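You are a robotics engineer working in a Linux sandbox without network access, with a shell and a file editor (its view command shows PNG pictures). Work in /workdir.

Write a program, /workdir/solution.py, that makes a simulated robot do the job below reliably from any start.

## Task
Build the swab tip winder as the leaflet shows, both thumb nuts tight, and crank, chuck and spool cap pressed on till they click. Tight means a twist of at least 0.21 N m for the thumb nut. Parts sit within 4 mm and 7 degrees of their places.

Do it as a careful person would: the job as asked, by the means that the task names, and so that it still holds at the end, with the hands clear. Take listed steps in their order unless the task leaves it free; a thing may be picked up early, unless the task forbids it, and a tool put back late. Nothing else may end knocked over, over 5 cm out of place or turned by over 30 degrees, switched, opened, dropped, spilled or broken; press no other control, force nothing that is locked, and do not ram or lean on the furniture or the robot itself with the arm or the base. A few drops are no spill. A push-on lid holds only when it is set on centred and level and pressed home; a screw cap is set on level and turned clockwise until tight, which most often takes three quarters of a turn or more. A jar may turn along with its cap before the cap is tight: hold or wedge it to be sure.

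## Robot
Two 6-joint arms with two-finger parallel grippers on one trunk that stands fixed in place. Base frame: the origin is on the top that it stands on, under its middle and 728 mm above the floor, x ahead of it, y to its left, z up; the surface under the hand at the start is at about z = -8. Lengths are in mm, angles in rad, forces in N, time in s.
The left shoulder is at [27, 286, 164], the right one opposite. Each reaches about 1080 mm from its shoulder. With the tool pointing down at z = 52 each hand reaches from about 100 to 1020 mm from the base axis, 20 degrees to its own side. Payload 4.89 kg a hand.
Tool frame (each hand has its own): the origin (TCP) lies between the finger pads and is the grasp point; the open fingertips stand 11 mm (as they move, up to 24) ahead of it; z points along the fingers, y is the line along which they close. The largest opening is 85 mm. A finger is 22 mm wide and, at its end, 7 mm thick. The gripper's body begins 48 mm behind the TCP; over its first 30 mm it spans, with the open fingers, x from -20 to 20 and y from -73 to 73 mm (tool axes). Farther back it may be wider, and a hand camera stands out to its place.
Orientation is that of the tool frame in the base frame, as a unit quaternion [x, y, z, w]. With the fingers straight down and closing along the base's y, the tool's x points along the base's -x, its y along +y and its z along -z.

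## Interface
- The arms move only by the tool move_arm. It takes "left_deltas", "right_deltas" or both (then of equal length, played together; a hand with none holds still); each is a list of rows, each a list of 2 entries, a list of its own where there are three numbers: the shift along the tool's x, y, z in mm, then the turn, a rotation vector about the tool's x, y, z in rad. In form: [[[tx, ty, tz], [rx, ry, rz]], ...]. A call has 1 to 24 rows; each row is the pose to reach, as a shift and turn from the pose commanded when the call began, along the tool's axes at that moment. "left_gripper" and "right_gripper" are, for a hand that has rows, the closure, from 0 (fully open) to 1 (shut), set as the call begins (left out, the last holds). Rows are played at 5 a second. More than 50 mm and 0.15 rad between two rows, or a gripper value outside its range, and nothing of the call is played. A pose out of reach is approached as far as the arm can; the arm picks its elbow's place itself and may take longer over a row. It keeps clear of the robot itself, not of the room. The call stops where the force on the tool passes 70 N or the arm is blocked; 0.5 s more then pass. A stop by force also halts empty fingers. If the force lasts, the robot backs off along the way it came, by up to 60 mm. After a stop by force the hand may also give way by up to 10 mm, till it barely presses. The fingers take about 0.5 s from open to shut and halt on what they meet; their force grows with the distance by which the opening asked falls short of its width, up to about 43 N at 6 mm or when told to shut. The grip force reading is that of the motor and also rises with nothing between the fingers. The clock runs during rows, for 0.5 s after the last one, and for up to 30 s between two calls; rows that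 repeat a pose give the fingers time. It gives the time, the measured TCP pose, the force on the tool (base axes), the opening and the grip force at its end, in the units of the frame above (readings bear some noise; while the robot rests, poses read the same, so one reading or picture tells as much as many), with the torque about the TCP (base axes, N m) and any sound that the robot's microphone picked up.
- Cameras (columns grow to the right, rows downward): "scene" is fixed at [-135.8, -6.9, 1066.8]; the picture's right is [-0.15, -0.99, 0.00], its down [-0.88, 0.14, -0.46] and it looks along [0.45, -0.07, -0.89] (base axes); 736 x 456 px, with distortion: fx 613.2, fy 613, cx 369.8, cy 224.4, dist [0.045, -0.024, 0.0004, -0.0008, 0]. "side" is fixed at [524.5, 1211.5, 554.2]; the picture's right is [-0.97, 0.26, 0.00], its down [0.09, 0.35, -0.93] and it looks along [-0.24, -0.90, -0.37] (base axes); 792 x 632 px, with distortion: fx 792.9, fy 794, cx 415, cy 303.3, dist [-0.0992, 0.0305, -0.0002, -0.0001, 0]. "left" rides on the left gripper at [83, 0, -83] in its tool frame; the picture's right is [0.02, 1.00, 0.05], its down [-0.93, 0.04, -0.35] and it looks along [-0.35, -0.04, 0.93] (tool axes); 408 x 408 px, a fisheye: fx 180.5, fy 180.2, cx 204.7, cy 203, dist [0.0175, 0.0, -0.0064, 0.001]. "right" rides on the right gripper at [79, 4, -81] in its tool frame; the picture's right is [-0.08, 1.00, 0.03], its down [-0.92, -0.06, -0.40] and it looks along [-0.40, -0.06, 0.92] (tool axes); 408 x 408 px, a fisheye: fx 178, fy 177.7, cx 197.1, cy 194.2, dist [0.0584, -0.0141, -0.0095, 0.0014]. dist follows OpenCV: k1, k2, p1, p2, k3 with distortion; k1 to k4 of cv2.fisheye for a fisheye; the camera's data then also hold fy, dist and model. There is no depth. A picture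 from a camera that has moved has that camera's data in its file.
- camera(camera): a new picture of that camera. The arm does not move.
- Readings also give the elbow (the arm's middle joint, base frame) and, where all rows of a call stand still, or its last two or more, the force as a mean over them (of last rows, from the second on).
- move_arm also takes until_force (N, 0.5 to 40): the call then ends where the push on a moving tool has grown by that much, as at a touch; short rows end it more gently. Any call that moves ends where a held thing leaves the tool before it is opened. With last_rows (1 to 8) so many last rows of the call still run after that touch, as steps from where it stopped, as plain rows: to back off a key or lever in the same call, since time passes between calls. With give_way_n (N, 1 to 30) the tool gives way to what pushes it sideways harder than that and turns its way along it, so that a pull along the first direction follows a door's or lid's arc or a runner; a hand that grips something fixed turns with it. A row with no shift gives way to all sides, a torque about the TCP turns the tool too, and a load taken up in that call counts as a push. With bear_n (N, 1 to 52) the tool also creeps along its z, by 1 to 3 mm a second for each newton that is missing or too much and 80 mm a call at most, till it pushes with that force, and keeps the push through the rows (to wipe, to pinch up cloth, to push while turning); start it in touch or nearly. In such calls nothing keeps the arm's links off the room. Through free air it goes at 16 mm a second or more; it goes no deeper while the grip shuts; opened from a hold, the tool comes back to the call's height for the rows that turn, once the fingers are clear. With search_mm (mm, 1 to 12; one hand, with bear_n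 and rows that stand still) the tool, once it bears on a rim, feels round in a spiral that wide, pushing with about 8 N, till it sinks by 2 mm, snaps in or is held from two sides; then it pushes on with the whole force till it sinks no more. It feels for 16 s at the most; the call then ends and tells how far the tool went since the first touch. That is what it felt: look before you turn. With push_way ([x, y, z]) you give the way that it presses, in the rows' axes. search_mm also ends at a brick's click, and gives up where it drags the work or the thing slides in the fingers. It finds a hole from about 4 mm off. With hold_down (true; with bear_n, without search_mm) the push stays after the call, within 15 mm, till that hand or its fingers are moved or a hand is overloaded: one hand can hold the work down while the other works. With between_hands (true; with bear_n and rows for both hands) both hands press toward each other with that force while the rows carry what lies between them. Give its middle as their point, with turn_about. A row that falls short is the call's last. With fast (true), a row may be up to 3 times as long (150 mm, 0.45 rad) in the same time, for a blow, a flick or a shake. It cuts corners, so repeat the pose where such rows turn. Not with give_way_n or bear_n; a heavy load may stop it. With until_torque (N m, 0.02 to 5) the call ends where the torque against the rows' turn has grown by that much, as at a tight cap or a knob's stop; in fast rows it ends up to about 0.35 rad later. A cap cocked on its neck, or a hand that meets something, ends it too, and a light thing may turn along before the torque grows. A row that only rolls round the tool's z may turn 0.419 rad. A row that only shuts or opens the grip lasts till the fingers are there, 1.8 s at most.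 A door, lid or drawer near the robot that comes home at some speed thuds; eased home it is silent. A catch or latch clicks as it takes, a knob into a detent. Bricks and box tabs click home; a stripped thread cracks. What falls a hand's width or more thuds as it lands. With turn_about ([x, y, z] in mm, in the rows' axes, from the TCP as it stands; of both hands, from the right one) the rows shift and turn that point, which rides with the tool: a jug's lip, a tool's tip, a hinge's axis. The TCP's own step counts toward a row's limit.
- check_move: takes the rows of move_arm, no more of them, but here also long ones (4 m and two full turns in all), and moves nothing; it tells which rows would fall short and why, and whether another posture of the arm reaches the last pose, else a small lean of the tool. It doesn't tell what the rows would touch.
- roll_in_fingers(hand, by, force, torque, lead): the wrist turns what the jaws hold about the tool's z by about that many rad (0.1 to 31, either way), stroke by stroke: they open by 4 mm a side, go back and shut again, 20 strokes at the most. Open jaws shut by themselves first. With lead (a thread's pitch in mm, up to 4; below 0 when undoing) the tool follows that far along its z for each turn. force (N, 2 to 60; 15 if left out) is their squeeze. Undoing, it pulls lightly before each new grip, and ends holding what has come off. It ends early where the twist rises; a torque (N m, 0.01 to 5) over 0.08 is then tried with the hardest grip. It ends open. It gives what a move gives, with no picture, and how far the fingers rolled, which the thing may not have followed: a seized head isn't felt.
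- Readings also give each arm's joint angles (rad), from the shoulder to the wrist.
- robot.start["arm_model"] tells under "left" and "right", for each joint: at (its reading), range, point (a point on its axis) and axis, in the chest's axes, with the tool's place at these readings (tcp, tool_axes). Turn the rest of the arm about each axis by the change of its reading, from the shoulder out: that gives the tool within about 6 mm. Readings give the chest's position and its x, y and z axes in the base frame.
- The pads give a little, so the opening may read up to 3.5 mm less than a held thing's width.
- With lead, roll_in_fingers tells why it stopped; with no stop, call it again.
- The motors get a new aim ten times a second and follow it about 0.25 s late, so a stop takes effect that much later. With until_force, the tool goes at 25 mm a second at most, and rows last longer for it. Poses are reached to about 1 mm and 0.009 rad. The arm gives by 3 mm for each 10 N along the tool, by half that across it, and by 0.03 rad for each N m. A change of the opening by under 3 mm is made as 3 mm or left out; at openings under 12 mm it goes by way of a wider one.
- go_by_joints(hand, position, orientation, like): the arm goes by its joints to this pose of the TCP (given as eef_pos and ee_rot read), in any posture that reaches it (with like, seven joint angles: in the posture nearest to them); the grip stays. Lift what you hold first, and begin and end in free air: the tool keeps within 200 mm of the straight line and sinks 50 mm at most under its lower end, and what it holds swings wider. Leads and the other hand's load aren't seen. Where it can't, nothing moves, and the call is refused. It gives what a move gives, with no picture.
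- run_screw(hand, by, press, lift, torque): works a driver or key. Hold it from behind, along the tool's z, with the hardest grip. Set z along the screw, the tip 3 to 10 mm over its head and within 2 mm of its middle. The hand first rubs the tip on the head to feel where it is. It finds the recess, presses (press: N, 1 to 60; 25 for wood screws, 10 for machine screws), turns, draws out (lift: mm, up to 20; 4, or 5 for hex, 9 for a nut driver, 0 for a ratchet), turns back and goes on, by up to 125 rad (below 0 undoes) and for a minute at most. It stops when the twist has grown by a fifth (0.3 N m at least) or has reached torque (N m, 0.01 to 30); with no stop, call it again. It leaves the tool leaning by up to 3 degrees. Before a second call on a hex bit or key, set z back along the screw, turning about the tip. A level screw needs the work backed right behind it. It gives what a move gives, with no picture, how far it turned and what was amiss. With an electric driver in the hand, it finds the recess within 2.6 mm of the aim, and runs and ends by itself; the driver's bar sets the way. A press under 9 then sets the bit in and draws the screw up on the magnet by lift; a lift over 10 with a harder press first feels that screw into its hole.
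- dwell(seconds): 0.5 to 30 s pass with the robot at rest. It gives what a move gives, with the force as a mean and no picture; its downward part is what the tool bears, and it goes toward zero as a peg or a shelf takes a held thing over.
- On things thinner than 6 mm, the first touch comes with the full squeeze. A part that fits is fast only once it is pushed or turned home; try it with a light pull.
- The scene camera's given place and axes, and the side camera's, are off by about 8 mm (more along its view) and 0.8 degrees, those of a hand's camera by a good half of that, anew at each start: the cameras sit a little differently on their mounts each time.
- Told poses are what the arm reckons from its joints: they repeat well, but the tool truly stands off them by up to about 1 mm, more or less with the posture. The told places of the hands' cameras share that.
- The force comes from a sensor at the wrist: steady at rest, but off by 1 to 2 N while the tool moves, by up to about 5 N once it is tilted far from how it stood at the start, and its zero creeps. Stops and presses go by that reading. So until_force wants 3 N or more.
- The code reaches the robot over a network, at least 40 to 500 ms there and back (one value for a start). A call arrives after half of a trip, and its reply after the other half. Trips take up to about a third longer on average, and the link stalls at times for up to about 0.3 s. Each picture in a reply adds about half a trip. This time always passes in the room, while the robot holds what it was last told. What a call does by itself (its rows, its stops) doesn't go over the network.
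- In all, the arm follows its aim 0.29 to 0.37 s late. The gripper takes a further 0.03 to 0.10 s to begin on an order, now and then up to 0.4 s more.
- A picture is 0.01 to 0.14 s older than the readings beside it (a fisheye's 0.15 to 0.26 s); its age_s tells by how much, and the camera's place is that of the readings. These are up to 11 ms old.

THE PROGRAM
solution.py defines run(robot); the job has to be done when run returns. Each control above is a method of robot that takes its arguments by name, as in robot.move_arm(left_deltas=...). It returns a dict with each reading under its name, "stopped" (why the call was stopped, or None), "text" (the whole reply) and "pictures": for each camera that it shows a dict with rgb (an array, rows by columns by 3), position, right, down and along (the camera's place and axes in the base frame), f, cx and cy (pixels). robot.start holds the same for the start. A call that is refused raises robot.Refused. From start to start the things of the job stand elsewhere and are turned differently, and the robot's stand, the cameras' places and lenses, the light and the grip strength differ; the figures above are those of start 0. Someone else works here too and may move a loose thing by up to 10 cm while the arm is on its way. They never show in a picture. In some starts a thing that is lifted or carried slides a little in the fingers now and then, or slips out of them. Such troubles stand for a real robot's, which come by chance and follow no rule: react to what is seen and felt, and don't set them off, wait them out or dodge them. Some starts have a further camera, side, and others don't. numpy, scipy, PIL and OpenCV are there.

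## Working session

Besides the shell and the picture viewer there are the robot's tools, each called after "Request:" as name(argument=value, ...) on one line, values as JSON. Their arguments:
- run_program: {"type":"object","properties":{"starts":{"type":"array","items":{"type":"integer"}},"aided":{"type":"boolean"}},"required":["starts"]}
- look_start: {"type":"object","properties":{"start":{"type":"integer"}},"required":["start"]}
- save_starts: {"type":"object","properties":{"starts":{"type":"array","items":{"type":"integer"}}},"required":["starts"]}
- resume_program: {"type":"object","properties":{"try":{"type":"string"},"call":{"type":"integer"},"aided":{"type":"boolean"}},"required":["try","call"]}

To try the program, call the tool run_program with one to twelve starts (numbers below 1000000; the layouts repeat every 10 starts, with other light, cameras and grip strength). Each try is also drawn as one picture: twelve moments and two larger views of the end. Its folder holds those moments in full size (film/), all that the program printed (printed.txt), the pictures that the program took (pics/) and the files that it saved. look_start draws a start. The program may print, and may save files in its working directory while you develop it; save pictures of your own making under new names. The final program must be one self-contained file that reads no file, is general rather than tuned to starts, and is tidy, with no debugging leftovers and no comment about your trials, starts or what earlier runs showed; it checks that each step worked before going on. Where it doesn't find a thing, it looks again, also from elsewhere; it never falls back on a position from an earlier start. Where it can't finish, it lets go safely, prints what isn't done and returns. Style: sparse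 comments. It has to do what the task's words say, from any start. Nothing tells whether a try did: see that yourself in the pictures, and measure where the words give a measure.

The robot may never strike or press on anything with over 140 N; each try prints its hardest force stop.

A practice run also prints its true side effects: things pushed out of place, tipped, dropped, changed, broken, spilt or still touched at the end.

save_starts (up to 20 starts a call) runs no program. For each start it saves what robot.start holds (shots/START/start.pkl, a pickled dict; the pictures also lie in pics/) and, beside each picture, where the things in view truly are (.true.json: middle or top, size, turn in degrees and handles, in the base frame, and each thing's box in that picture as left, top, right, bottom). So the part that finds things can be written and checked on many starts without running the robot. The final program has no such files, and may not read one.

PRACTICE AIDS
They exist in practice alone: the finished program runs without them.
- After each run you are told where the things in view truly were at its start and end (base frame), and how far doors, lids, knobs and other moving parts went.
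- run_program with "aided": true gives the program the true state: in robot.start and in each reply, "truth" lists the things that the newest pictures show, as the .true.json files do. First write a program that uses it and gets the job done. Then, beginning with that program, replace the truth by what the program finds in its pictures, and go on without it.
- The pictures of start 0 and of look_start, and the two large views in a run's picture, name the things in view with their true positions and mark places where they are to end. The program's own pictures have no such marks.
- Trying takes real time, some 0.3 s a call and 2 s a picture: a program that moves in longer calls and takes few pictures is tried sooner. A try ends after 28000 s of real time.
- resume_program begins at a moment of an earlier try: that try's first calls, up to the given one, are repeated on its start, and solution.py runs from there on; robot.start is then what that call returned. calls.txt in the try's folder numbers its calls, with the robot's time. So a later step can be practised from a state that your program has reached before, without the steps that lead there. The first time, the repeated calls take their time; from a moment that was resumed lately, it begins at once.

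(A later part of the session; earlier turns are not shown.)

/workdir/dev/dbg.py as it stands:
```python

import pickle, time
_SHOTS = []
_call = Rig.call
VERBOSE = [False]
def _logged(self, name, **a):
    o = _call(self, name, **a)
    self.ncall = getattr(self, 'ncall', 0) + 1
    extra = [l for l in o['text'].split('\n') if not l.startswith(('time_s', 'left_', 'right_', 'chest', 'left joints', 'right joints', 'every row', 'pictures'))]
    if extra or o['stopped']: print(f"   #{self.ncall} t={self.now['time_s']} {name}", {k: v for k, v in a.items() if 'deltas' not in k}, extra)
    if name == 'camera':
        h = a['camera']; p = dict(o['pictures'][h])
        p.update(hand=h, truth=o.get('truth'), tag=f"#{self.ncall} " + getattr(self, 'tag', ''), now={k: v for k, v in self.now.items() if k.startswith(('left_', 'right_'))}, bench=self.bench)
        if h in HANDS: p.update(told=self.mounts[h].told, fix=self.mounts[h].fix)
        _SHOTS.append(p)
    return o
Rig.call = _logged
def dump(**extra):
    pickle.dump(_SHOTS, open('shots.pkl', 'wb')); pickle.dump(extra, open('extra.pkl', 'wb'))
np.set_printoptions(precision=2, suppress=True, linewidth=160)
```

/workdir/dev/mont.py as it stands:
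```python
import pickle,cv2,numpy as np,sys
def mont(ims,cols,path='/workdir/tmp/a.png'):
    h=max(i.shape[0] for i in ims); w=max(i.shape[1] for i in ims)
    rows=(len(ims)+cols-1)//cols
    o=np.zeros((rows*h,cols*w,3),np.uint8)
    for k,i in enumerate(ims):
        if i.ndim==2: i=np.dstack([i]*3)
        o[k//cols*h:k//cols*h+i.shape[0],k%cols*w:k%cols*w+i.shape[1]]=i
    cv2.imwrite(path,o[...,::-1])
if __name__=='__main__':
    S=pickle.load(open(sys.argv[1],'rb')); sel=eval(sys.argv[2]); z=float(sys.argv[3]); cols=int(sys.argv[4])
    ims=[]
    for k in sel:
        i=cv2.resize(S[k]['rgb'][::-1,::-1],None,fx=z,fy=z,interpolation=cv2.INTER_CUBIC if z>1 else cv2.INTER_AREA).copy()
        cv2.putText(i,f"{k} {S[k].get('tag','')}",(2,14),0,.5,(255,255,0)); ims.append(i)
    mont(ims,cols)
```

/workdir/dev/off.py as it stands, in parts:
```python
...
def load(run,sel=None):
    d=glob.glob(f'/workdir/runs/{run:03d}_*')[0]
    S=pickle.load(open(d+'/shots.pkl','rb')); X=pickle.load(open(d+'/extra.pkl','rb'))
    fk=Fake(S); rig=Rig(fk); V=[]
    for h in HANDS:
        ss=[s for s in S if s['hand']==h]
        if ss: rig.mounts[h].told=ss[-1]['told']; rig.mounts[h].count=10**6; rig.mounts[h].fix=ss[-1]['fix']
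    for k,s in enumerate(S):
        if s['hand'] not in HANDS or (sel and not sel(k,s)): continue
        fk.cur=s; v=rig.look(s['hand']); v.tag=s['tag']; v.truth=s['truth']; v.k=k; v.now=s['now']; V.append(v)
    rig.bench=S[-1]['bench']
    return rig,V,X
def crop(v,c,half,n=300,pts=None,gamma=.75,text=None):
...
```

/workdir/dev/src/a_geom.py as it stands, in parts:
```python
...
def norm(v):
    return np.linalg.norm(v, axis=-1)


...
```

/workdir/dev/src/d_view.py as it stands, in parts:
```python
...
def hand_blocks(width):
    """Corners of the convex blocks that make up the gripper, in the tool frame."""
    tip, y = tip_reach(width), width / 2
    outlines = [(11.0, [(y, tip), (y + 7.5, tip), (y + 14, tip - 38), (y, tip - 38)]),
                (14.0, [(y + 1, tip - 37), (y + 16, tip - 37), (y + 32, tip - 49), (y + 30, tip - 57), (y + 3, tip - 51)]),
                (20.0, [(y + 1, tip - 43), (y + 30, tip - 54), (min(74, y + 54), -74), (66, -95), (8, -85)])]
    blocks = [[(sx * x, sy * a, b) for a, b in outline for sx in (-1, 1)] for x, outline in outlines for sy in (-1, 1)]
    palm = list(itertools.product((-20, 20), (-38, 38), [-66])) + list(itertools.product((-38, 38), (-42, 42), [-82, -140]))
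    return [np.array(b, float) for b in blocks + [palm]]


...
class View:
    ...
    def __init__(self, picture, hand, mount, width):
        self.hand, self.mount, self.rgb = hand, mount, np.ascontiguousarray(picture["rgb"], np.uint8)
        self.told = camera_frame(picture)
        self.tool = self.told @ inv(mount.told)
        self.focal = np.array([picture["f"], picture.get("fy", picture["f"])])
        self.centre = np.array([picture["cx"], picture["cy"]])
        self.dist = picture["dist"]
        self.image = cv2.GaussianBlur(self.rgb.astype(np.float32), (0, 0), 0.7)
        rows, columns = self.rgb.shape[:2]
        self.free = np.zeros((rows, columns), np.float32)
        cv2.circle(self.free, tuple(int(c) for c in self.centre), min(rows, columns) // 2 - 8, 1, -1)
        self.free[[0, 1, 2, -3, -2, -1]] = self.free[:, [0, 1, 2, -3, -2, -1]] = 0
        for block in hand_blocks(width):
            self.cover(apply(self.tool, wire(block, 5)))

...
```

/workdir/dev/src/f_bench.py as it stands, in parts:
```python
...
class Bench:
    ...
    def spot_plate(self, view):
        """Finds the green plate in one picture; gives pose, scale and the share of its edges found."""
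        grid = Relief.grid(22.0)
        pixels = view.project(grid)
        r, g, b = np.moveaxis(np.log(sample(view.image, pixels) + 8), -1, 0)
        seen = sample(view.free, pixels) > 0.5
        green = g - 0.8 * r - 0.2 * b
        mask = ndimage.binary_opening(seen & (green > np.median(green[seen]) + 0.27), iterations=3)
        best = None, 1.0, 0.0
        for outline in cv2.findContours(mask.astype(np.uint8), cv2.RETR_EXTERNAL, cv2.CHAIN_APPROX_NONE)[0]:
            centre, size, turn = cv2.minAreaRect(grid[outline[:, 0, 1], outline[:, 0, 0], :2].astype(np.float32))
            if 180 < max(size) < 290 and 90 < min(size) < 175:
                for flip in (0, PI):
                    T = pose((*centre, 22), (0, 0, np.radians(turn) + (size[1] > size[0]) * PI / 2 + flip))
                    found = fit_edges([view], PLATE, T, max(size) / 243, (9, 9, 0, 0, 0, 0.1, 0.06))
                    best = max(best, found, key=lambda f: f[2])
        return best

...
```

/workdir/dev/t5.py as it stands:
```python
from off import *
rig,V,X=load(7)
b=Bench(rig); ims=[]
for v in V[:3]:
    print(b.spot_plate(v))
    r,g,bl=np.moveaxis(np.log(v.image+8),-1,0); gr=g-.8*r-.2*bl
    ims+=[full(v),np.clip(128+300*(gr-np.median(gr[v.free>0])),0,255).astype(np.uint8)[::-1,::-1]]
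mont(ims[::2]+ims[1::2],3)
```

View /workdir/tmp/a.png

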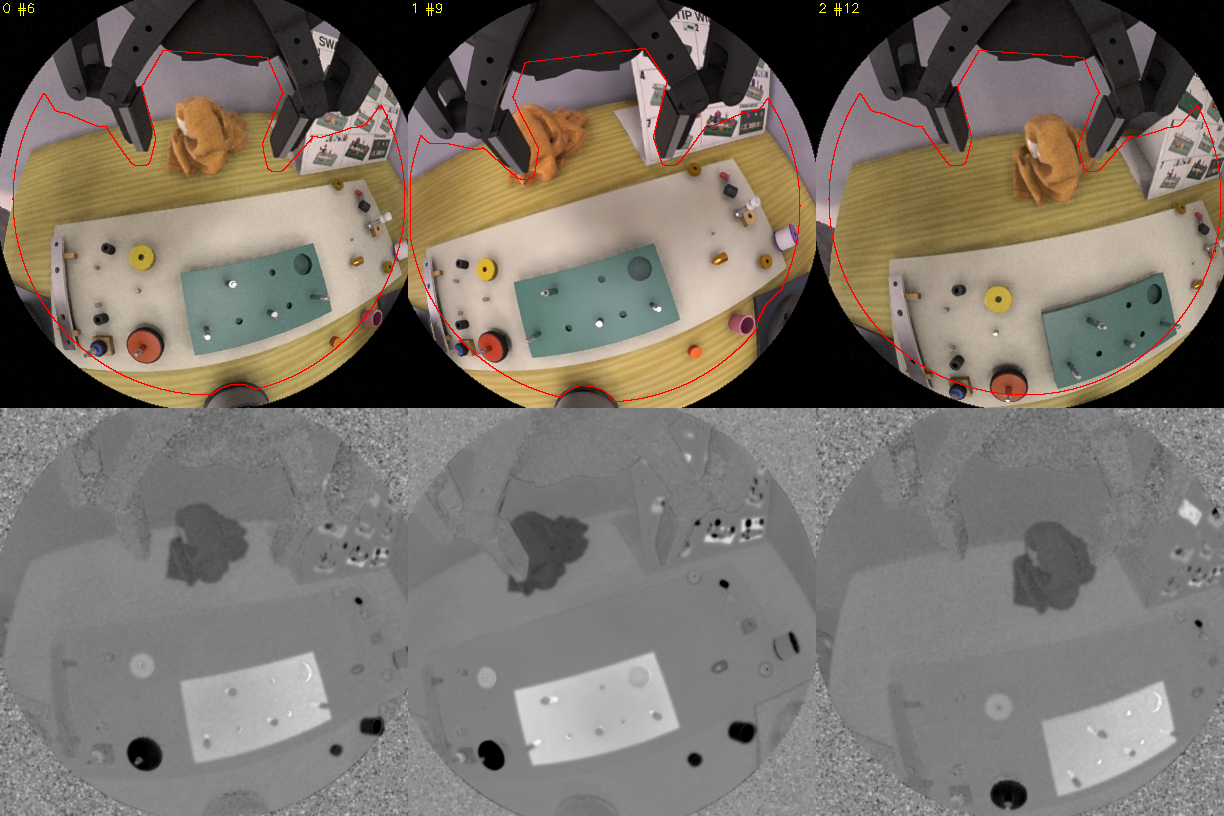

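```bash
cd /workdir/dev; python3 - <<'E'
import re
def sub(f,a,b):
    s=open(f).read(); assert a in s,(f,a); open(f,'w').write(s.replace(a,b))
sub('src/f_bench.py','''        green = g - 0.8 * r - 0.2 * b
        mask = ndimage.binary_opening(seen & (green > np.median(green[seen]) + 0.27), iterations=3)
        best = None, 1.0, 0.0
        for outline in cv2.findContours(mask.astype(np.uint8), cv2.RETR_EXTERNAL, cv2.CHAIN_APPROX_NONE)[0]:
''','''        green = g - 0.9 * r - 0.1 * b
        outlines = []
        for lead in (0.08, 0.13, 0.2, 0.3, 0.42):
            mask = ndimage.binary_opening(seen & (green > np.median(green[seen]) + lead), iterations=3)
            outlines += cv2.findContours(mask.astype(np.uint8), cv2.RETR_EXTERNAL, cv2.CHAIN_APPROX_NONE)[0]
        best = None, 1.0, 0.0
        for outline in outlines:
''')
sub('src/d_view.py','(-38, 38), [-66])','(-38, 38), [-60])')
sub('src/d_view.py','[-82, -140]','[-72, -140]')
sub('src/d_view.py','// 2 - 8','// 2 - 5')
sub('dbg.py',"'pictures'))]","'pictures', 'head pan', 'taken'))]")
E
cat > sub.py <<'E'
def sub(f,a,b,n=1):
    s=open(f).read(); assert s.count(a)>=1,(f,a); assert n==0 or s.count(a)==n,(f,a,s.count(a)); open(f,'w').write(s.replace(a,b))
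E
python3 t5.py; cat src/[a-f]_*.py dbg.py e5.py > ../solution.py; python3 -c "
import pickle
for i in range(20):
    d=pickle.load(open(f'../shots/{i}/start.pkl','rb')); print(i,d.get('head pan, tilt'),{k:(v['rgb'].shape[:2],v.get('model'),round(v['f'])) for k,v in d['pictures'].items() if k in('left','right')},d['left_eef_pos'],d['right_eef_pos'],len(d['pictures']))
"
```

```text
(array([[  0.2 ,   0.98,   0.  , 211.66],
       [ -0.98,   0.2 ,   0.  , -33.19],
       [  0.  ,   0.  ,   1.  ,  22.13],
       [  0.  ,   0.  ,   0.  ,   1.  ]]), np.float64(0.9798176068728957), np.float64(0.8981066103754234))
(array([[  0.21,   0.98,   0.  , 206.47],
       [ -0.98,   0.21,   0.  , -30.  ],
       [  0.  ,   0.  ,   1.  ,  22.11],
       [  0.  ,   0.  ,   0.  ,   1.  ]]), np.float64(0.97083547148651), np.float64(0.9122290099552797))
(array([[  0.2 ,   0.98,   0.  , 211.56],
       [ -0.98,   0.2 ,   0.  , -33.24],
       [  0.  ,   0.  ,   1.  ,  21.94],
       [  0.  ,   0.  ,   0.  ,   1.  ]]), np.float64(0.9740682543329152), np.float64(0.9050492409035978))
0 None {'right': ((408, 408), 'fisheye', 178), 'left': ((408, 408), 'fisheye', 180)} [536.4, 163.8, 315.1] [500.7, -251.8, 296.4] 4
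1 None {'right': ((408, 408), 'fisheye', 167), 'left': ((408, 408), 'fisheye', 168)} [560.4, 27.6, 317.3] [457.1, -379.3, 330.4] 4
2 None {'right': ((408, 408), 'fisheye', 183), 'left': ((408, 408), 'fisheye', 178)} [553.1, 93.9, 274.8] [482.5, -388.6, 330.8] 4
3 [-0.108, 1.216] {'right': ((408, 408), 'fisheye', 185), 'left': ((408, 408), 'fisheye', 186)} [473.8, -26.6, 267.8] [170.5, -646.0, 282.0] 4
4 None {'right': ((408, 408), 'fisheye', 169), 'left': ((408, 408), 'fisheye', 172)} [618.1, 360.2, 262.6] [524.1, -198.9, 249.8] 4
5 None {'right': ((408, 408), 'fisheye', 180), 'left': ((408, 408), 'fisheye', 188)} [551.2, 102.7, 309.8] [468.6, -412.1, 293.3] 4
6 [-0.367, 1.201] {'right': ((408, 408), 'fisheye', 192), 'left': ((408, 408), 'fisheye', 183)} [559.1, 45.3, 325.8] [595.4, -427.0, 262.7] 4
7 [0.019, 1.187] {'right': ((408, 408), 'fisheye', 182), 'left': ((408, 408), 'fisheye', 175)} [386.5, -37.4, 332.6] [319.1, -461.4, 290.4] 4
8 None {'right': ((408, 408), 'fisheye', 190), 'left': ((408, 408), 'fisheye', 195)} [558.5, 52.2, 355.3] [391.1, -402.4, 303.2] 4
9 [-0.042, 1.131] {'right': ((408, 408), 'fisheye', 182), 'left': ((408, 408), 'fisheye', 178)} [555.7, 70.7, 304.4] [546.0, -434.8, 251.1] 4
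10 None {'right': ((408, 408), 'fisheye', 186), 'left': ((408, 408), 'fisheye', 182)} [534.6, 172.9, 294.7] [519.3, -211.9, 271.1] 4
11 None {'right': ((408, 408), 'fisheye', 188), 'left': ((408, 408), 'fisheye', 176)} [388.0, -15.1, 340.3] [386.0, -406.6, 315.1] 4
12 None {'right': ((408, 408), 'fisheye', 183), 'left': ((408, 408), 'fisheye', 196)} [559.0, 47.0, 264.0] [482.5, -482.9, 350.5] 4
13 None {'right': ((408, 408), 'fisheye', 187), 'left': ((408, 408), 'fisheye', 190)} [474.4, 28.1, 309.6] [180.9, -650.7, 249.6] 4
14 None {'right': ((408, 408), 'fisheye', 175), 'left': ((408, 408), 'fisheye', 178)} [564.3, 252.6, 350.7] [518.2, -215.2, 342.8] 4
15 None {'right': ((408, 408), 'fisheye', 174), 'left': ((408, 408), 'fisheye', 176)} [559.5, 45.2, 291.5] [632.8, -454.3, 339.5] 4
16 None {'right': ((408, 408), 'fisheye', 187), 'left': ((408, 408), 'fisheye', 175)} [557.6, 63.7, 292.5] [530.8, -388.7, 311.7] 4
17 None {'right': ((408, 408), 'fisheye', 182), 'left': ((408, 408), 'fisheye', 175)} [469.5, -71.4, 266.7] [417.2, -554.0, 294.3] 4
18 None {'right': ((408, 408), 'fisheye', 195), 'left': ((408, 408), 'fisheye', 177)} [560.4, 28.4, 344.3] [478.9, -508.8, 291.9] 4
19 None {'right': ((408, 408), 'fisheye', 174), 'left': ((408, 408), 'fisheye', 187)} [560.0, 35.3, 343.5] [533.1, -386.8, 305.6] 4
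```

Request:
run_program(starts=[7,1,8,9], aided=true)

```text
start 7: the program ran to its end; ended at 485 s after 206 calls; force stops 0; side effects: none; picture: runs/008_start7/film.png
truly, at the start (base frame, mm): large red wheel middle [130.0, 141.0, 35.0], turned 102.0 degrees; yellow idler wheel middle [264.0, 160.0, 10.0], turned 11.0 degrees; small blue wheel middle [110.0, 216.0, 35.0], turned 47.0 degrees; spacer sleeve middle [272.0, 223.0, 13.0], turned 4.0 degrees; spacer sleeve middle [155.0, 220.0, 13.0], turned -66.0 degrees; bridge bar middle [183.0, 307.0, 17.0], turned -162.0 degrees; cotton spool middle [252.0, -428.0, 19.0], turned -162.0 degrees; guide post middle [323.0, -314.0, 38.0], turned -117.0 degrees; wetting cup middle [125.0, -276.0, 8.0], turned -113.0 degrees; thumb nut middle [221.0, -355.0, 9.0], turned 163.0 degrees; thumb nut middle [426.0, -248.0, 9.0], turned -137.0 degrees; hand crank middle [387.0, -315.0, 12.0], turned 148.0 degrees; brass chuck middle [247.0, -247.0, 11.0], turned -170.0 degrees; orange spool cap middle [97.0, -188.0, -2.0], turned 153.0 degrees; small orange t-shirt middle [538.0, 63.0, 23.0], its own corners (two of the hem, then the upper outer ends) [[462.0, 41.0, -8.0], [530.0, 65.0, -8.0], [605.0, -24.0, -8.0], [469.0, 126.0, -8.0]], the middle of its top edge [625.0, 57.0, -4.0], 21% lying open; cream assembly board middle [249.0, -28.0, 4.0], turned -78.0 degrees
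truly, at the end (base frame, mm): large red wheel middle [130.0, 141.0, 35.0], turned 102.0 degrees; yellow idler wheel middle [264.0, 160.0, 10.0], turned 11.0 degrees; small blue wheel middle [110.0, 216.0, 35.0], turned 47.0 degrees; spacer sleeve middle [272.0, 223.0, 13.0], turned 4.0 degrees; spacer sleeve middle [155.0, 220.0, 13.0], turned -66.0 degrees; bridge bar middle [183.0, 307.0, 17.0], turned -162.0 degrees; cotton spool middle [252.0, -428.0, 19.0], turned -162.0 degrees; guide post middle [323.0, -314.0, 38.0], turned -117.0 degrees; wetting cup middle [125.0, -276.0, 8.0], turned -113.0 degrees; thumb nut middle [221.0, -355.0, 9.0], turned 163.0 degrees; thumb nut middle [426.0, -248.0, 9.0], turned -137.0 degrees; hand crank middle [387.0, -315.0, 12.0], turned 148.0 degrees; brass chuck middle [247.0, -247.0, 11.0], turned -170.0 degrees; orange spool cap middle [97.0, -188.0, -2.0], turned 153.0 degrees; winder base middle [205.0, -32.0, 39.0], turned -78.0 degrees; cream assembly board middle [249.0, -28.0, 4.0], turned -78.0 degrees
[211.5  -33.08  22.02] 0.9790036716511794
left 8 0.91 [205.24 -31.37  23.16] [  0.05   0.01 -78.32] 0.9743 [ 2.32 -2.29  0.96] [ 0.89 -0.34 -0.04] 0.42086694999999996 36.8
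   per view [[0.1, -0.0, 0.1], [-0.0, 0.1, -0.0], [0.0, -0.0, -0.0], [0.0, -0.1, -0.2], [-0.0, -0.1, -0.4], [-0.0, 0.0, 0.0], [0.0, -0.1, 0.3], [-0.2, 0.2, 0.2]]
right 8 0.92 [205.35 -31.43  23.47] [ -0.01  -0.07 -78.09] 0.9689 [-3.35 -0.04 -0.76] [0.14 0.37 0.17] 0.46020433000000005 68.1
   per view [[0.3, 0.0, 0.1], [-0.1, 0.1, -0.2], [0.1, -0.1, 0.1], [-0.1, 0.1, 0.0], [-0.0, 0.0, -0.0], [0.2, -0.1, 0.1], [-0.0, 0.0, 0.1], [-0.1, -0.1, -0.1]]

start 1: the program ran to its end; ended at 510 s after 205 calls; force stops 0; side effects: none; picture: runs/008_start1/film.png
truly, at the start (base frame, mm): large red wheel middle [49.0, 139.0, 11.0], turned 142.0 degrees; yellow idler wheel middle [199.0, 115.0, 12.0], turned -15.0 degrees; small blue wheel middle [133.0, 214.0, 36.0], turned 154.0 degrees; spacer sleeve middle [296.0, 239.0, 15.0], turned 20.0 degrees; spacer sleeve middle [189.0, 353.0, 3.0], turned 36.0 degrees; bridge bar middle [208.0, 295.0, 18.0], turned -172.0 degrees; cotton spool middle [409.0, -332.0, 24.0], turned -137.0 degrees; guide post middle [304.0, -333.0, 41.0], turned -98.0 degrees; wetting cup middle [216.0, -243.0, 21.0], turned -26.0 degrees; thumb nut middle [103.0, -277.0, 0.0], turned -109.0 degrees; thumb nut middle [278.0, -300.0, 11.0], turned -55.0 degrees; hand crank middle [281.0, -210.0, 13.0], turned 82.0 degrees; brass chuck middle [201.0, -301.0, 13.0], turned 139.0 degrees; orange spool cap middle [366.0, -152.0, 11.0], turned 164.0 degrees; tip winder leaflet middle [564.0, -319.0, 126.0], turned -79.0 degrees; small orange t-shirt middle [549.0, 49.0, 25.0], its own corners (two of the hem, then the upper outer ends) [[472.0, 30.0, -5.0], [541.0, 51.0, -6.0], [612.0, -41.0, -6.0], [483.0, 115.0, -6.0]],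 the middle of its top edge [635.0, 39.0, -2.0], 21% lying open
truly, at the end (base frame, mm): large red wheel middle [49.0, 139.0, 11.0], turned 142.0 degrees; yellow idler wheel middle [199.0, 115.0, 12.0], turned -15.0 degrees; small blue wheel middle [133.0, 214.0, 36.0], turned 154.0 degrees; spacer sleeve middle [296.0, 239.0, 15.0], turned 20.0 degrees; spacer sleeve middle [189.0, 353.0, 3.0], turned 36.0 degrees; bridge bar middle [208.0, 295.0, 18.0], turned -172.0 degrees; cotton spool middle [409.0, -332.0, 24.0], turned -137.0 degrees; guide post middle [304.0, -333.0, 41.0], turned -98.0 degrees; wetting cup middle [216.0, -243.0, 21.0], turned -26.0 degrees; thumb nut middle [103.0, -277.0, 0.0], turned -109.0 degrees; thumb nut middle [278.0, -300.0, 11.0], turned -55.0 degrees; hand crank middle [281.0, -210.0, 13.0], turned 82.0 degrees; brass chuck middle [201.0, -301.0, 13.0], turned 139.0 degrees; orange spool cap middle [366.0, -152.0, 11.0], turned 164.0 degrees; winder base middle [214.0, -30.0, 40.0], turned -81.0 degrees; cream assembly board middle [256.0, -28.0, 5.0], turned -81.0 degrees
[205.78 -28.42  21.85] 0.9655841561585655
left 8 0.88 [213.6  -29.53  24.39] [ -0.03   0.04 -81.04] 0.9373 [-5.66  4.98  6.71] [-0.04  0.38  0.18] 0.40839192 39.9
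   per view [[0.0, -0.0, 0.2], [-0.1, 0.2, 0.1], [0.1, -0.2, -0.1], [-0.0, 0.1, -0.1], [0.0, -0.1, 0.0], [0.2, -0.2, -0.2], [-0.0, 0.0, 0.2], [-0.2, 0.1, 0.2]]
right 8 0.84 [213.6  -29.7   23.85] [ -0.1   -0.   -81.01] 0.9398 [-1.34  2.15 -0.22] [-0.17  0.21  0.26] 0.43508075 73.4
   per view [[-0.0, 0.0, 0.2], [0.1, 0.0, 0.1], [0.2, -0.1, 0.2], [-0.0, 0.0, 0.1], [-0.2, 0.1, 0.0], [0.1, 0.0, -0.2], [0.1, -0.1, 0.1], [-0.1, -0.0, -0.4]]

start 8: the program ran to its end; ended at 502 s after 209 calls; force stops 0; side effects: none; picture: runs/008_start8/film.png
truly, at the start (base frame, mm): large red wheel middle [94.0, 125.0, 27.0], turned -76.0 degrees; yellow idler wheel middle [238.0, 140.0, 16.0], turned -139.0 degrees; small blue wheel middle [104.0, 198.0, 38.0], turned 104.0 degrees; spacer sleeve middle [174.0, 336.0, 7.0], turned -162.0 degrees; spacer sleeve middle [104.0, 298.0, 19.0], turned -9.0 degrees; bridge bar middle [221.0, 282.0, 23.0], turned -160.0 degrees; cotton spool middle [396.0, -191.0, 28.0], turned 111.0 degrees; guide post middle [312.0, -374.0, 47.0], turned 8.0 degrees; wetting cup middle [135.0, -271.0, 14.0], turned 158.0 degrees; thumb nut middle [154.0, -332.0, 5.0], turned -104.0 degrees; thumb nut middle [452.0, -398.0, 15.0], turned -18.0 degrees; hand crank middle [365.0, -473.0, 5.0], turned -130.0 degrees; brass chuck middle [262.0, -377.0, 17.0], turned 176.0 degrees; orange spool cap middle [314.0, -317.0, 15.0], turned 25.0 degrees; tip winder leaflet middle [600.0, -385.0, 129.0], turned -83.0 degrees; small orange t-shirt middle [560.0, 19.0, 28.0], its own corners (two of the hem, then the upper outer ends) [[482.0, 2.0, -2.0], [553.0, 21.0, -3.0], [622.0, -72.0, -3.0], [495.0, 86.0, -3.0]], the middle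 of its top edge [646.0, 7.0, 1.0], 21% lying open
truly, at the end (base frame, mm): large red wheel middle [94.0, 125.0, 27.0], turned -76.0 degrees; yellow idler wheel middle [238.0, 140.0, 16.0], turned -139.0 degrees; small blue wheel middle [104.0, 198.0, 38.0], turned 104.0 degrees; spacer sleeve middle [174.0, 336.0, 7.0], turned -162.0 degrees; spacer sleeve middle [104.0, 298.0, 19.0], turned -9.0 degrees; bridge bar middle [221.0, 282.0, 23.0], turned -160.0 degrees; cotton spool middle [396.0, -191.0, 28.0], turned 111.0 degrees; guide post middle [312.0, -374.0, 47.0], turned 8.0 degrees; wetting cup middle [135.0, -271.0, 14.0], turned 158.0 degrees; thumb nut middle [154.0, -332.0, 5.0], turned -104.0 degrees; thumb nut middle [452.0, -398.0, 15.0], turned -18.0 degrees; hand crank middle [365.0, -473.0, 5.0], turned -130.0 degrees; brass chuck middle [262.0, -377.0, 17.0], turned 176.0 degrees; orange spool cap middle [314.0, -317.0, 15.0], turned 25.0 degrees; winder base middle [222.0, -55.0, 45.0], turned -82.0 degrees; cream assembly board middle [266.0, -54.0, 9.0], turned -82.0 degrees
[220.33 -54.61  22.14] 1.0029380821590546
left 8 0.9 [222.35 -54.2   29.05] [  0.04  -0.06 -81.92] 0.99 [-3.65  0.81 -3.01] [-0.45  0.34  0.15] 0.39472271999999997 40.0
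   per view [[0.1, 0.0, 0.0], [0.0, 0.0, 0.0], [-0.0, 0.1, -0.0], [0.0, 0.1, 0.2], [0.1, -0.3, -0.2], [-0.1, 0.1, 0.1], [-0.1, -0.1, 0.0], [-0.1, 0.2, -0.1]]
right 8 0.92 [221.61 -54.72  28.7 ] [ -0.1   -0.06 -81.82] 0.9802 [-2.13  2.71 -1.36] [-0.2   0.07 -0.37] 0.4549199399999999 74.6
   per view [[0.1, -0.0, 0.1], [0.1, -0.1, 0.0], [0.0, -0.0, 0.1], [-0.1, -0.1, 0.1], [-0.0, 0.3, 0.1], [0.1, -0.0, -0.2], [0.1, -0.0, 0.0], [-0.3, -0.0, -0.1]]

start 9: the program ran to its end; ended at 546 s after 202 calls; force stops 0; side effects: none; picture: runs/008_start9/film.png
truly, at the start (base frame, mm): large red wheel middle [161.0, 121.0, 37.0], turned 82.0 degrees; yellow idler wheel middle [124.0, 26.0, 10.0], turned 15.0 degrees; small blue wheel middle [138.0, 196.0, 37.0], turned -176.0 degrees; spacer sleeve middle [166.0, 345.0, 1.0], turned 6.0 degrees; spacer sleeve middle [249.0, 336.0, 15.0], turned 146.0 degrees; bridge bar middle [205.0, 282.0, 19.0], turned -161.0 degrees; cotton spool middle [459.0, -207.0, 25.0], turned -68.0 degrees; guide post middle [365.0, -354.0, 43.0], turned -76.0 degrees; wetting cup middle [281.0, -352.0, 22.0], turned -84.0 degrees; thumb nut middle [164.0, -312.0, 0.0], turned -47.0 degrees; thumb nut middle [427.0, -384.0, 12.0], turned -135.0 degrees; hand crank middle [478.0, -346.0, 14.0], turned -109.0 degrees; brass chuck middle [229.0, -357.0, 13.0], turned -175.0 degrees; orange spool cap middle [226.0, -424.0, 0.0], turned -17.0 degrees; tip winder leaflet middle [649.0, -358.0, 126.0], turned -74.0 degrees; small orange t-shirt middle [572.0, 60.0, 25.0], its own corners (two of the hem, then the upper outer ends) [[497.0, 34.0, -5.0], [565.0, 61.0, -6.0], [644.0, -24.0, -6.0], [501.0, 120.0, -6.0]],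 the middle of its top edge [660.0, 57.0, -2.0], 21% lying open
truly, at the end (base frame, mm): large red wheel middle [161.0, 121.0, 37.0], turned 82.0 degrees; yellow idler wheel middle [124.0, 26.0, 10.0], turned 15.0 degrees; small blue wheel middle [138.0, 196.0, 37.0], turned -176.0 degrees; spacer sleeve middle [166.0, 345.0, 1.0], turned 6.0 degrees; spacer sleeve middle [249.0, 336.0, 15.0], turned 146.0 degrees; bridge bar middle [205.0, 282.0, 19.0], turned -161.0 degrees; cotton spool middle [459.0, -207.0, 25.0], turned -68.0 degrees; guide post middle [365.0, -354.0, 43.0], turned -76.0 degrees; wetting cup middle [281.0, -352.0, 22.0], turned -84.0 degrees; thumb nut middle [164.0, -312.0, 0.0], turned -47.0 degrees; thumb nut middle [427.0, -384.0, 12.0], turned -135.0 degrees; hand crank middle [478.0, -346.0, 14.0], turned -109.0 degrees; brass chuck middle [229.0, -357.0, 13.0], turned -175.0 degrees; orange spool cap middle [226.0, -424.0, 0.0], turned -17.0 degrees; winder base middle [244.0, -48.0, 42.0], turned -76.0 degrees; cream assembly board middle [288.0, -43.0, 6.0], turned -76.0 degrees
[247.59 -48.91  22.07] 0.9598956072318033
left 8 0.87 [242.62 -48.15  25.08] [ -0.17   0.17 -75.81] 0.9742 [ -0.89  -1.62 -10.55] [-0.25  0.5   0.15] 0.4027471 45.0
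   per view [[-0.1, -0.0, 0.1], [0.1, 0.1, -0.1], [0.2, 0.0, -0.0], [-0.1, -0.1, -0.3], [-0.0, -0.1, 0.0], [0.3, 0.2, -0.3], [0.1, -0.2, 0.4], [-0.1, 0.1, -0.0]]
right 8 0.93 [243.66 -48.52  25.17] [ -0.14   0.01 -75.81] 0.9804 [ 1.13  2.26 -4.97] [ 0.11  0.51 -0.15] 0.4593821789999999 82.4
   per view [[0.1, 0.0, 0.1], [-0.0, -0.1, -0.3], [0.1, -0.1, 0.3], [-0.1, 0.1, 0.1], [0.1, 0.0, -0.1], [-0.0, -0.0, -0.0], [-0.2, -0.0, 0.0], [0.1, 0.0, -0.1]]
```

```bash
cd /workdir/dev; sed -i "s#glob.glob(f'/workdir/runs/{run:03d}_\*')\[0\]#glob.glob(f'/workdir/runs/{run[0]:03d}_start{run[1]}' if isinstance(run,tuple) else f'/workdir/runs/{run:03d}_*')[0]#" off.py; cat > t6.py <<'E'
from off import *
ims=[]
for st,names in ((1,['red','chuck']),(8,['red','blue','cap']),(9,['idler','chuck','cup']),(7,['spool','post','crank','blue'])):
    rig,V,X=load((8,st),lambda k,s:any(n in s['tag'] for n in names))
    for v in V:
        nm=v.tag.split(' ',1)[1]
        t=min([t for t in v.truth if t['name']==nm],key=lambda t:norm(t['centre']-v.eye))
        ims.append(crop(v,t['centre'],max(t['size'])*.55+6,220,text=f'{st} {v.k}'))
mont(ims,9)
E
python3 t6.py
```

```text
Traceback (most recent call last):
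  File "/workdir/dev/t6.py", line 7, in <module>
    t=min([t for t in v.truth if t['name']==nm],key=lambda t:norm(t['centre']-v.eye))
ValueError: min() iterable argument is empty
```

View /workdir/tmp/a.png

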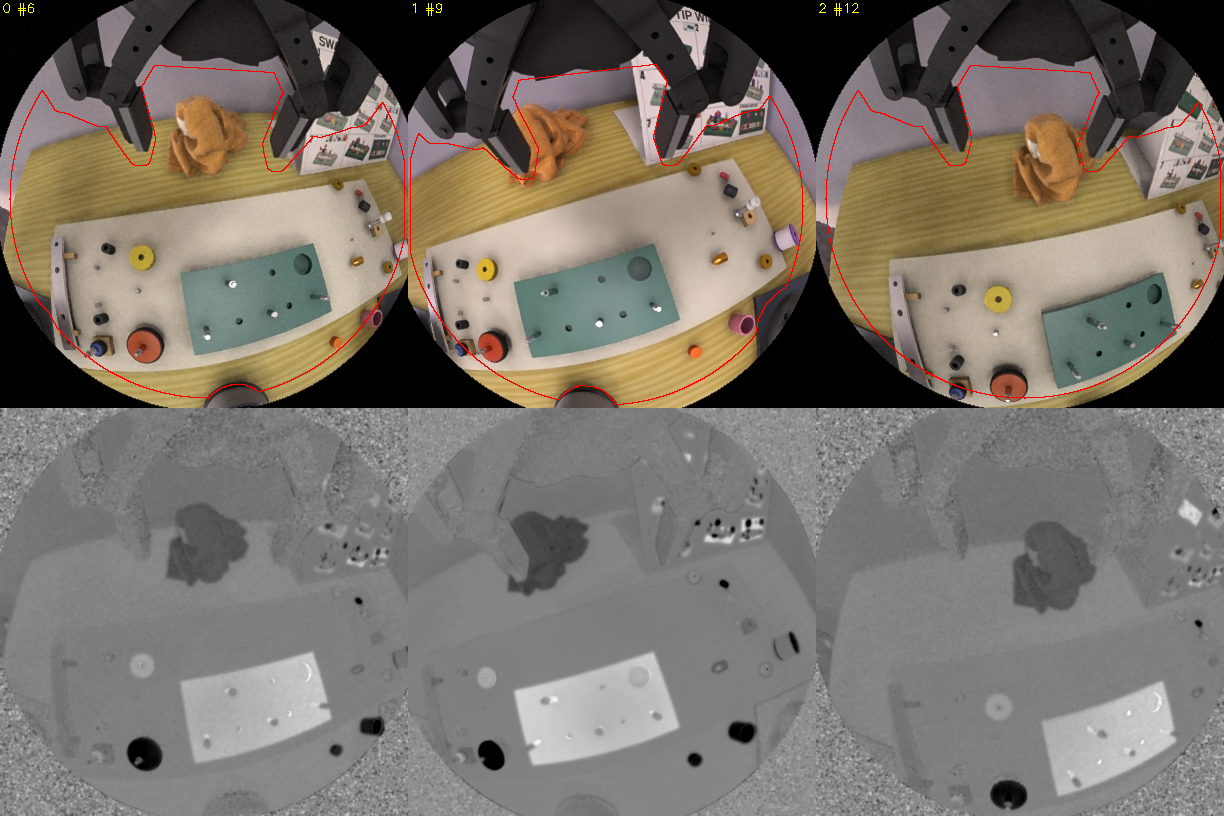

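```bash
cd /workdir/dev; cat >> off.py <<'E'
import json
def truth_of(st):
    out={}
    for i in (st%10,st%10+10):
        for f in glob.glob(f'/workdir/shots/{i}/pics/*.true.json'):
            for t in json.load(open(f))['things']:
                if max(t.get('size',[999]))<215: out[(t['name'],tuple(t['centre']))]=t
    return list(out.values())
E
sed -i 's/for t in v.truth if/for t in truth_of(st) if/' t6.py; python3 t6.py
```

```text
Traceback (most recent call last):
  File "/workdir/dev/t6.py", line 7, in <module>
    t=min([t for t in truth_of(st) if t['name']==nm],key=lambda t:norm(t['centre']-v.eye))
ValueError: min() iterable argument is empty
```

View /workdir/tmp/a.png

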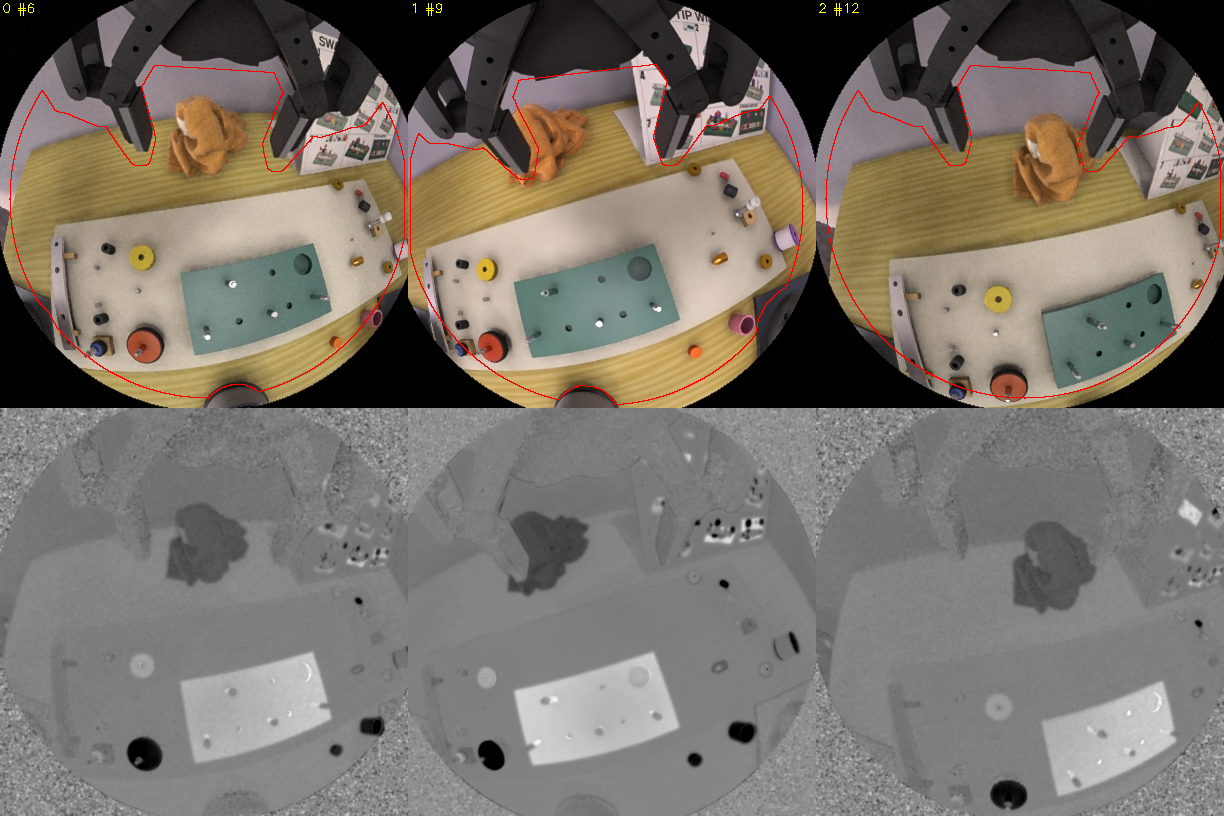

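```bash
cd /workdir/dev; python3 -c "
import pickle
for st in (1,7,8,9):
    S=pickle.load(open(f'../runs/008_start{st}/shots.pkl','rb'))
    print({s['tag'].split(' ',1)[1] for s in S})
    print({str(t) for s in S for t in s['truth'] if not any(k in t['name'] for k in 'wheel sleeve bridge cotton guide wetting thumb crank chuck orange leaflet board'.split())})
"
```

```text
{'', 'guide post', 'thumb nut', 'small blue wheel', 'bridge bar', 'large red wheel', 'cal', 'yellow idler wheel', 'wetting cup', 'hand crank', 'orange spool cap', 'survey', 'brass chuck', 'spacer sleeve', 'cotton spool'}
{"{'name': 'winder base', 'centre': [214.0, -30.0, 40.0], 'size': [225.0, 122.0, 71.0], 'yaw': -81.0, 'tilt': 0, 'foot_top_z': [4.0, 76.0]}"}
{'', 'cotton spool', 'guide post', 'small blue wheel', 'bridge bar', 'large red wheel', 'cal', 'yellow idler wheel', 'wetting cup', 'orange spool cap', 'survey', 'hand crank', 'spacer sleeve', 'brass chuck', 'thumb nut'}
{"{'name': 'winder base', 'centre': [205.0, -32.0, 39.0], 'size': [233.0, 126.0, 74.0], 'yaw': -78.0, 'tilt': 0, 'foot_top_z': [3.0, 76.0]}"}
{'', 'blue swab bundle', 'guide post', 'cotton spool', 'small blue wheel', 'bridge bar', 'large red wheel', 'cal', 'yellow idler wheel', 'orange spool cap', 'wetting cup', 'survey', 'yellow swab bundle', 'hand crank', 'spacer sleeve', 'brass chuck', 'thumb nut'}
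{"{'name': 'yellow swab bundle', 'centre': [344.0, -372.0, -258.0], 'size': [35.0, 35.0, 69.0], 'yaw': -82.0, 'tilt': 0, 'foot_top_z': [-293.0, -224.0]}", "{'name': 'winder base', 'centre': [222.0, -55.0, 45.0], 'size': [235.0, 127.0, 74.0], 'yaw': -82.0, 'tilt': 0, 'foot_top_z': [8.0, 82.0]}", "{'name': 'blue swab bundle', 'centre': [331.0, -284.0, -258.0], 'size': [35.0, 35.0, 69.0], 'yaw': -82.0, 'tilt': 0, 'foot_top_z': [-293.0, -224.0]}"}
{'', 'guide post', 'cotton spool', 'small blue wheel', 'bridge bar', 'large red wheel', 'cal', 'yellow idler wheel', 'orange spool cap', 'wetting cup', 'hand crank', 'survey', 'brass chuck', 'spacer sleeve', 'thumb nut'}
{"{'name': 'winder base', 'centre': [244.0, -48.0, 42.0], 'size': [233.0, 126.0, 74.0], 'yaw': -76.0, 'tilt': 0, 'foot_top_z': [5.0, 79.0]}"}
```

```bash
cd /workdir/dev; sed -i "s/'blue'/'blue w'/g" t6.py; python3 t6.py && echo ok
```

```text
ok
```

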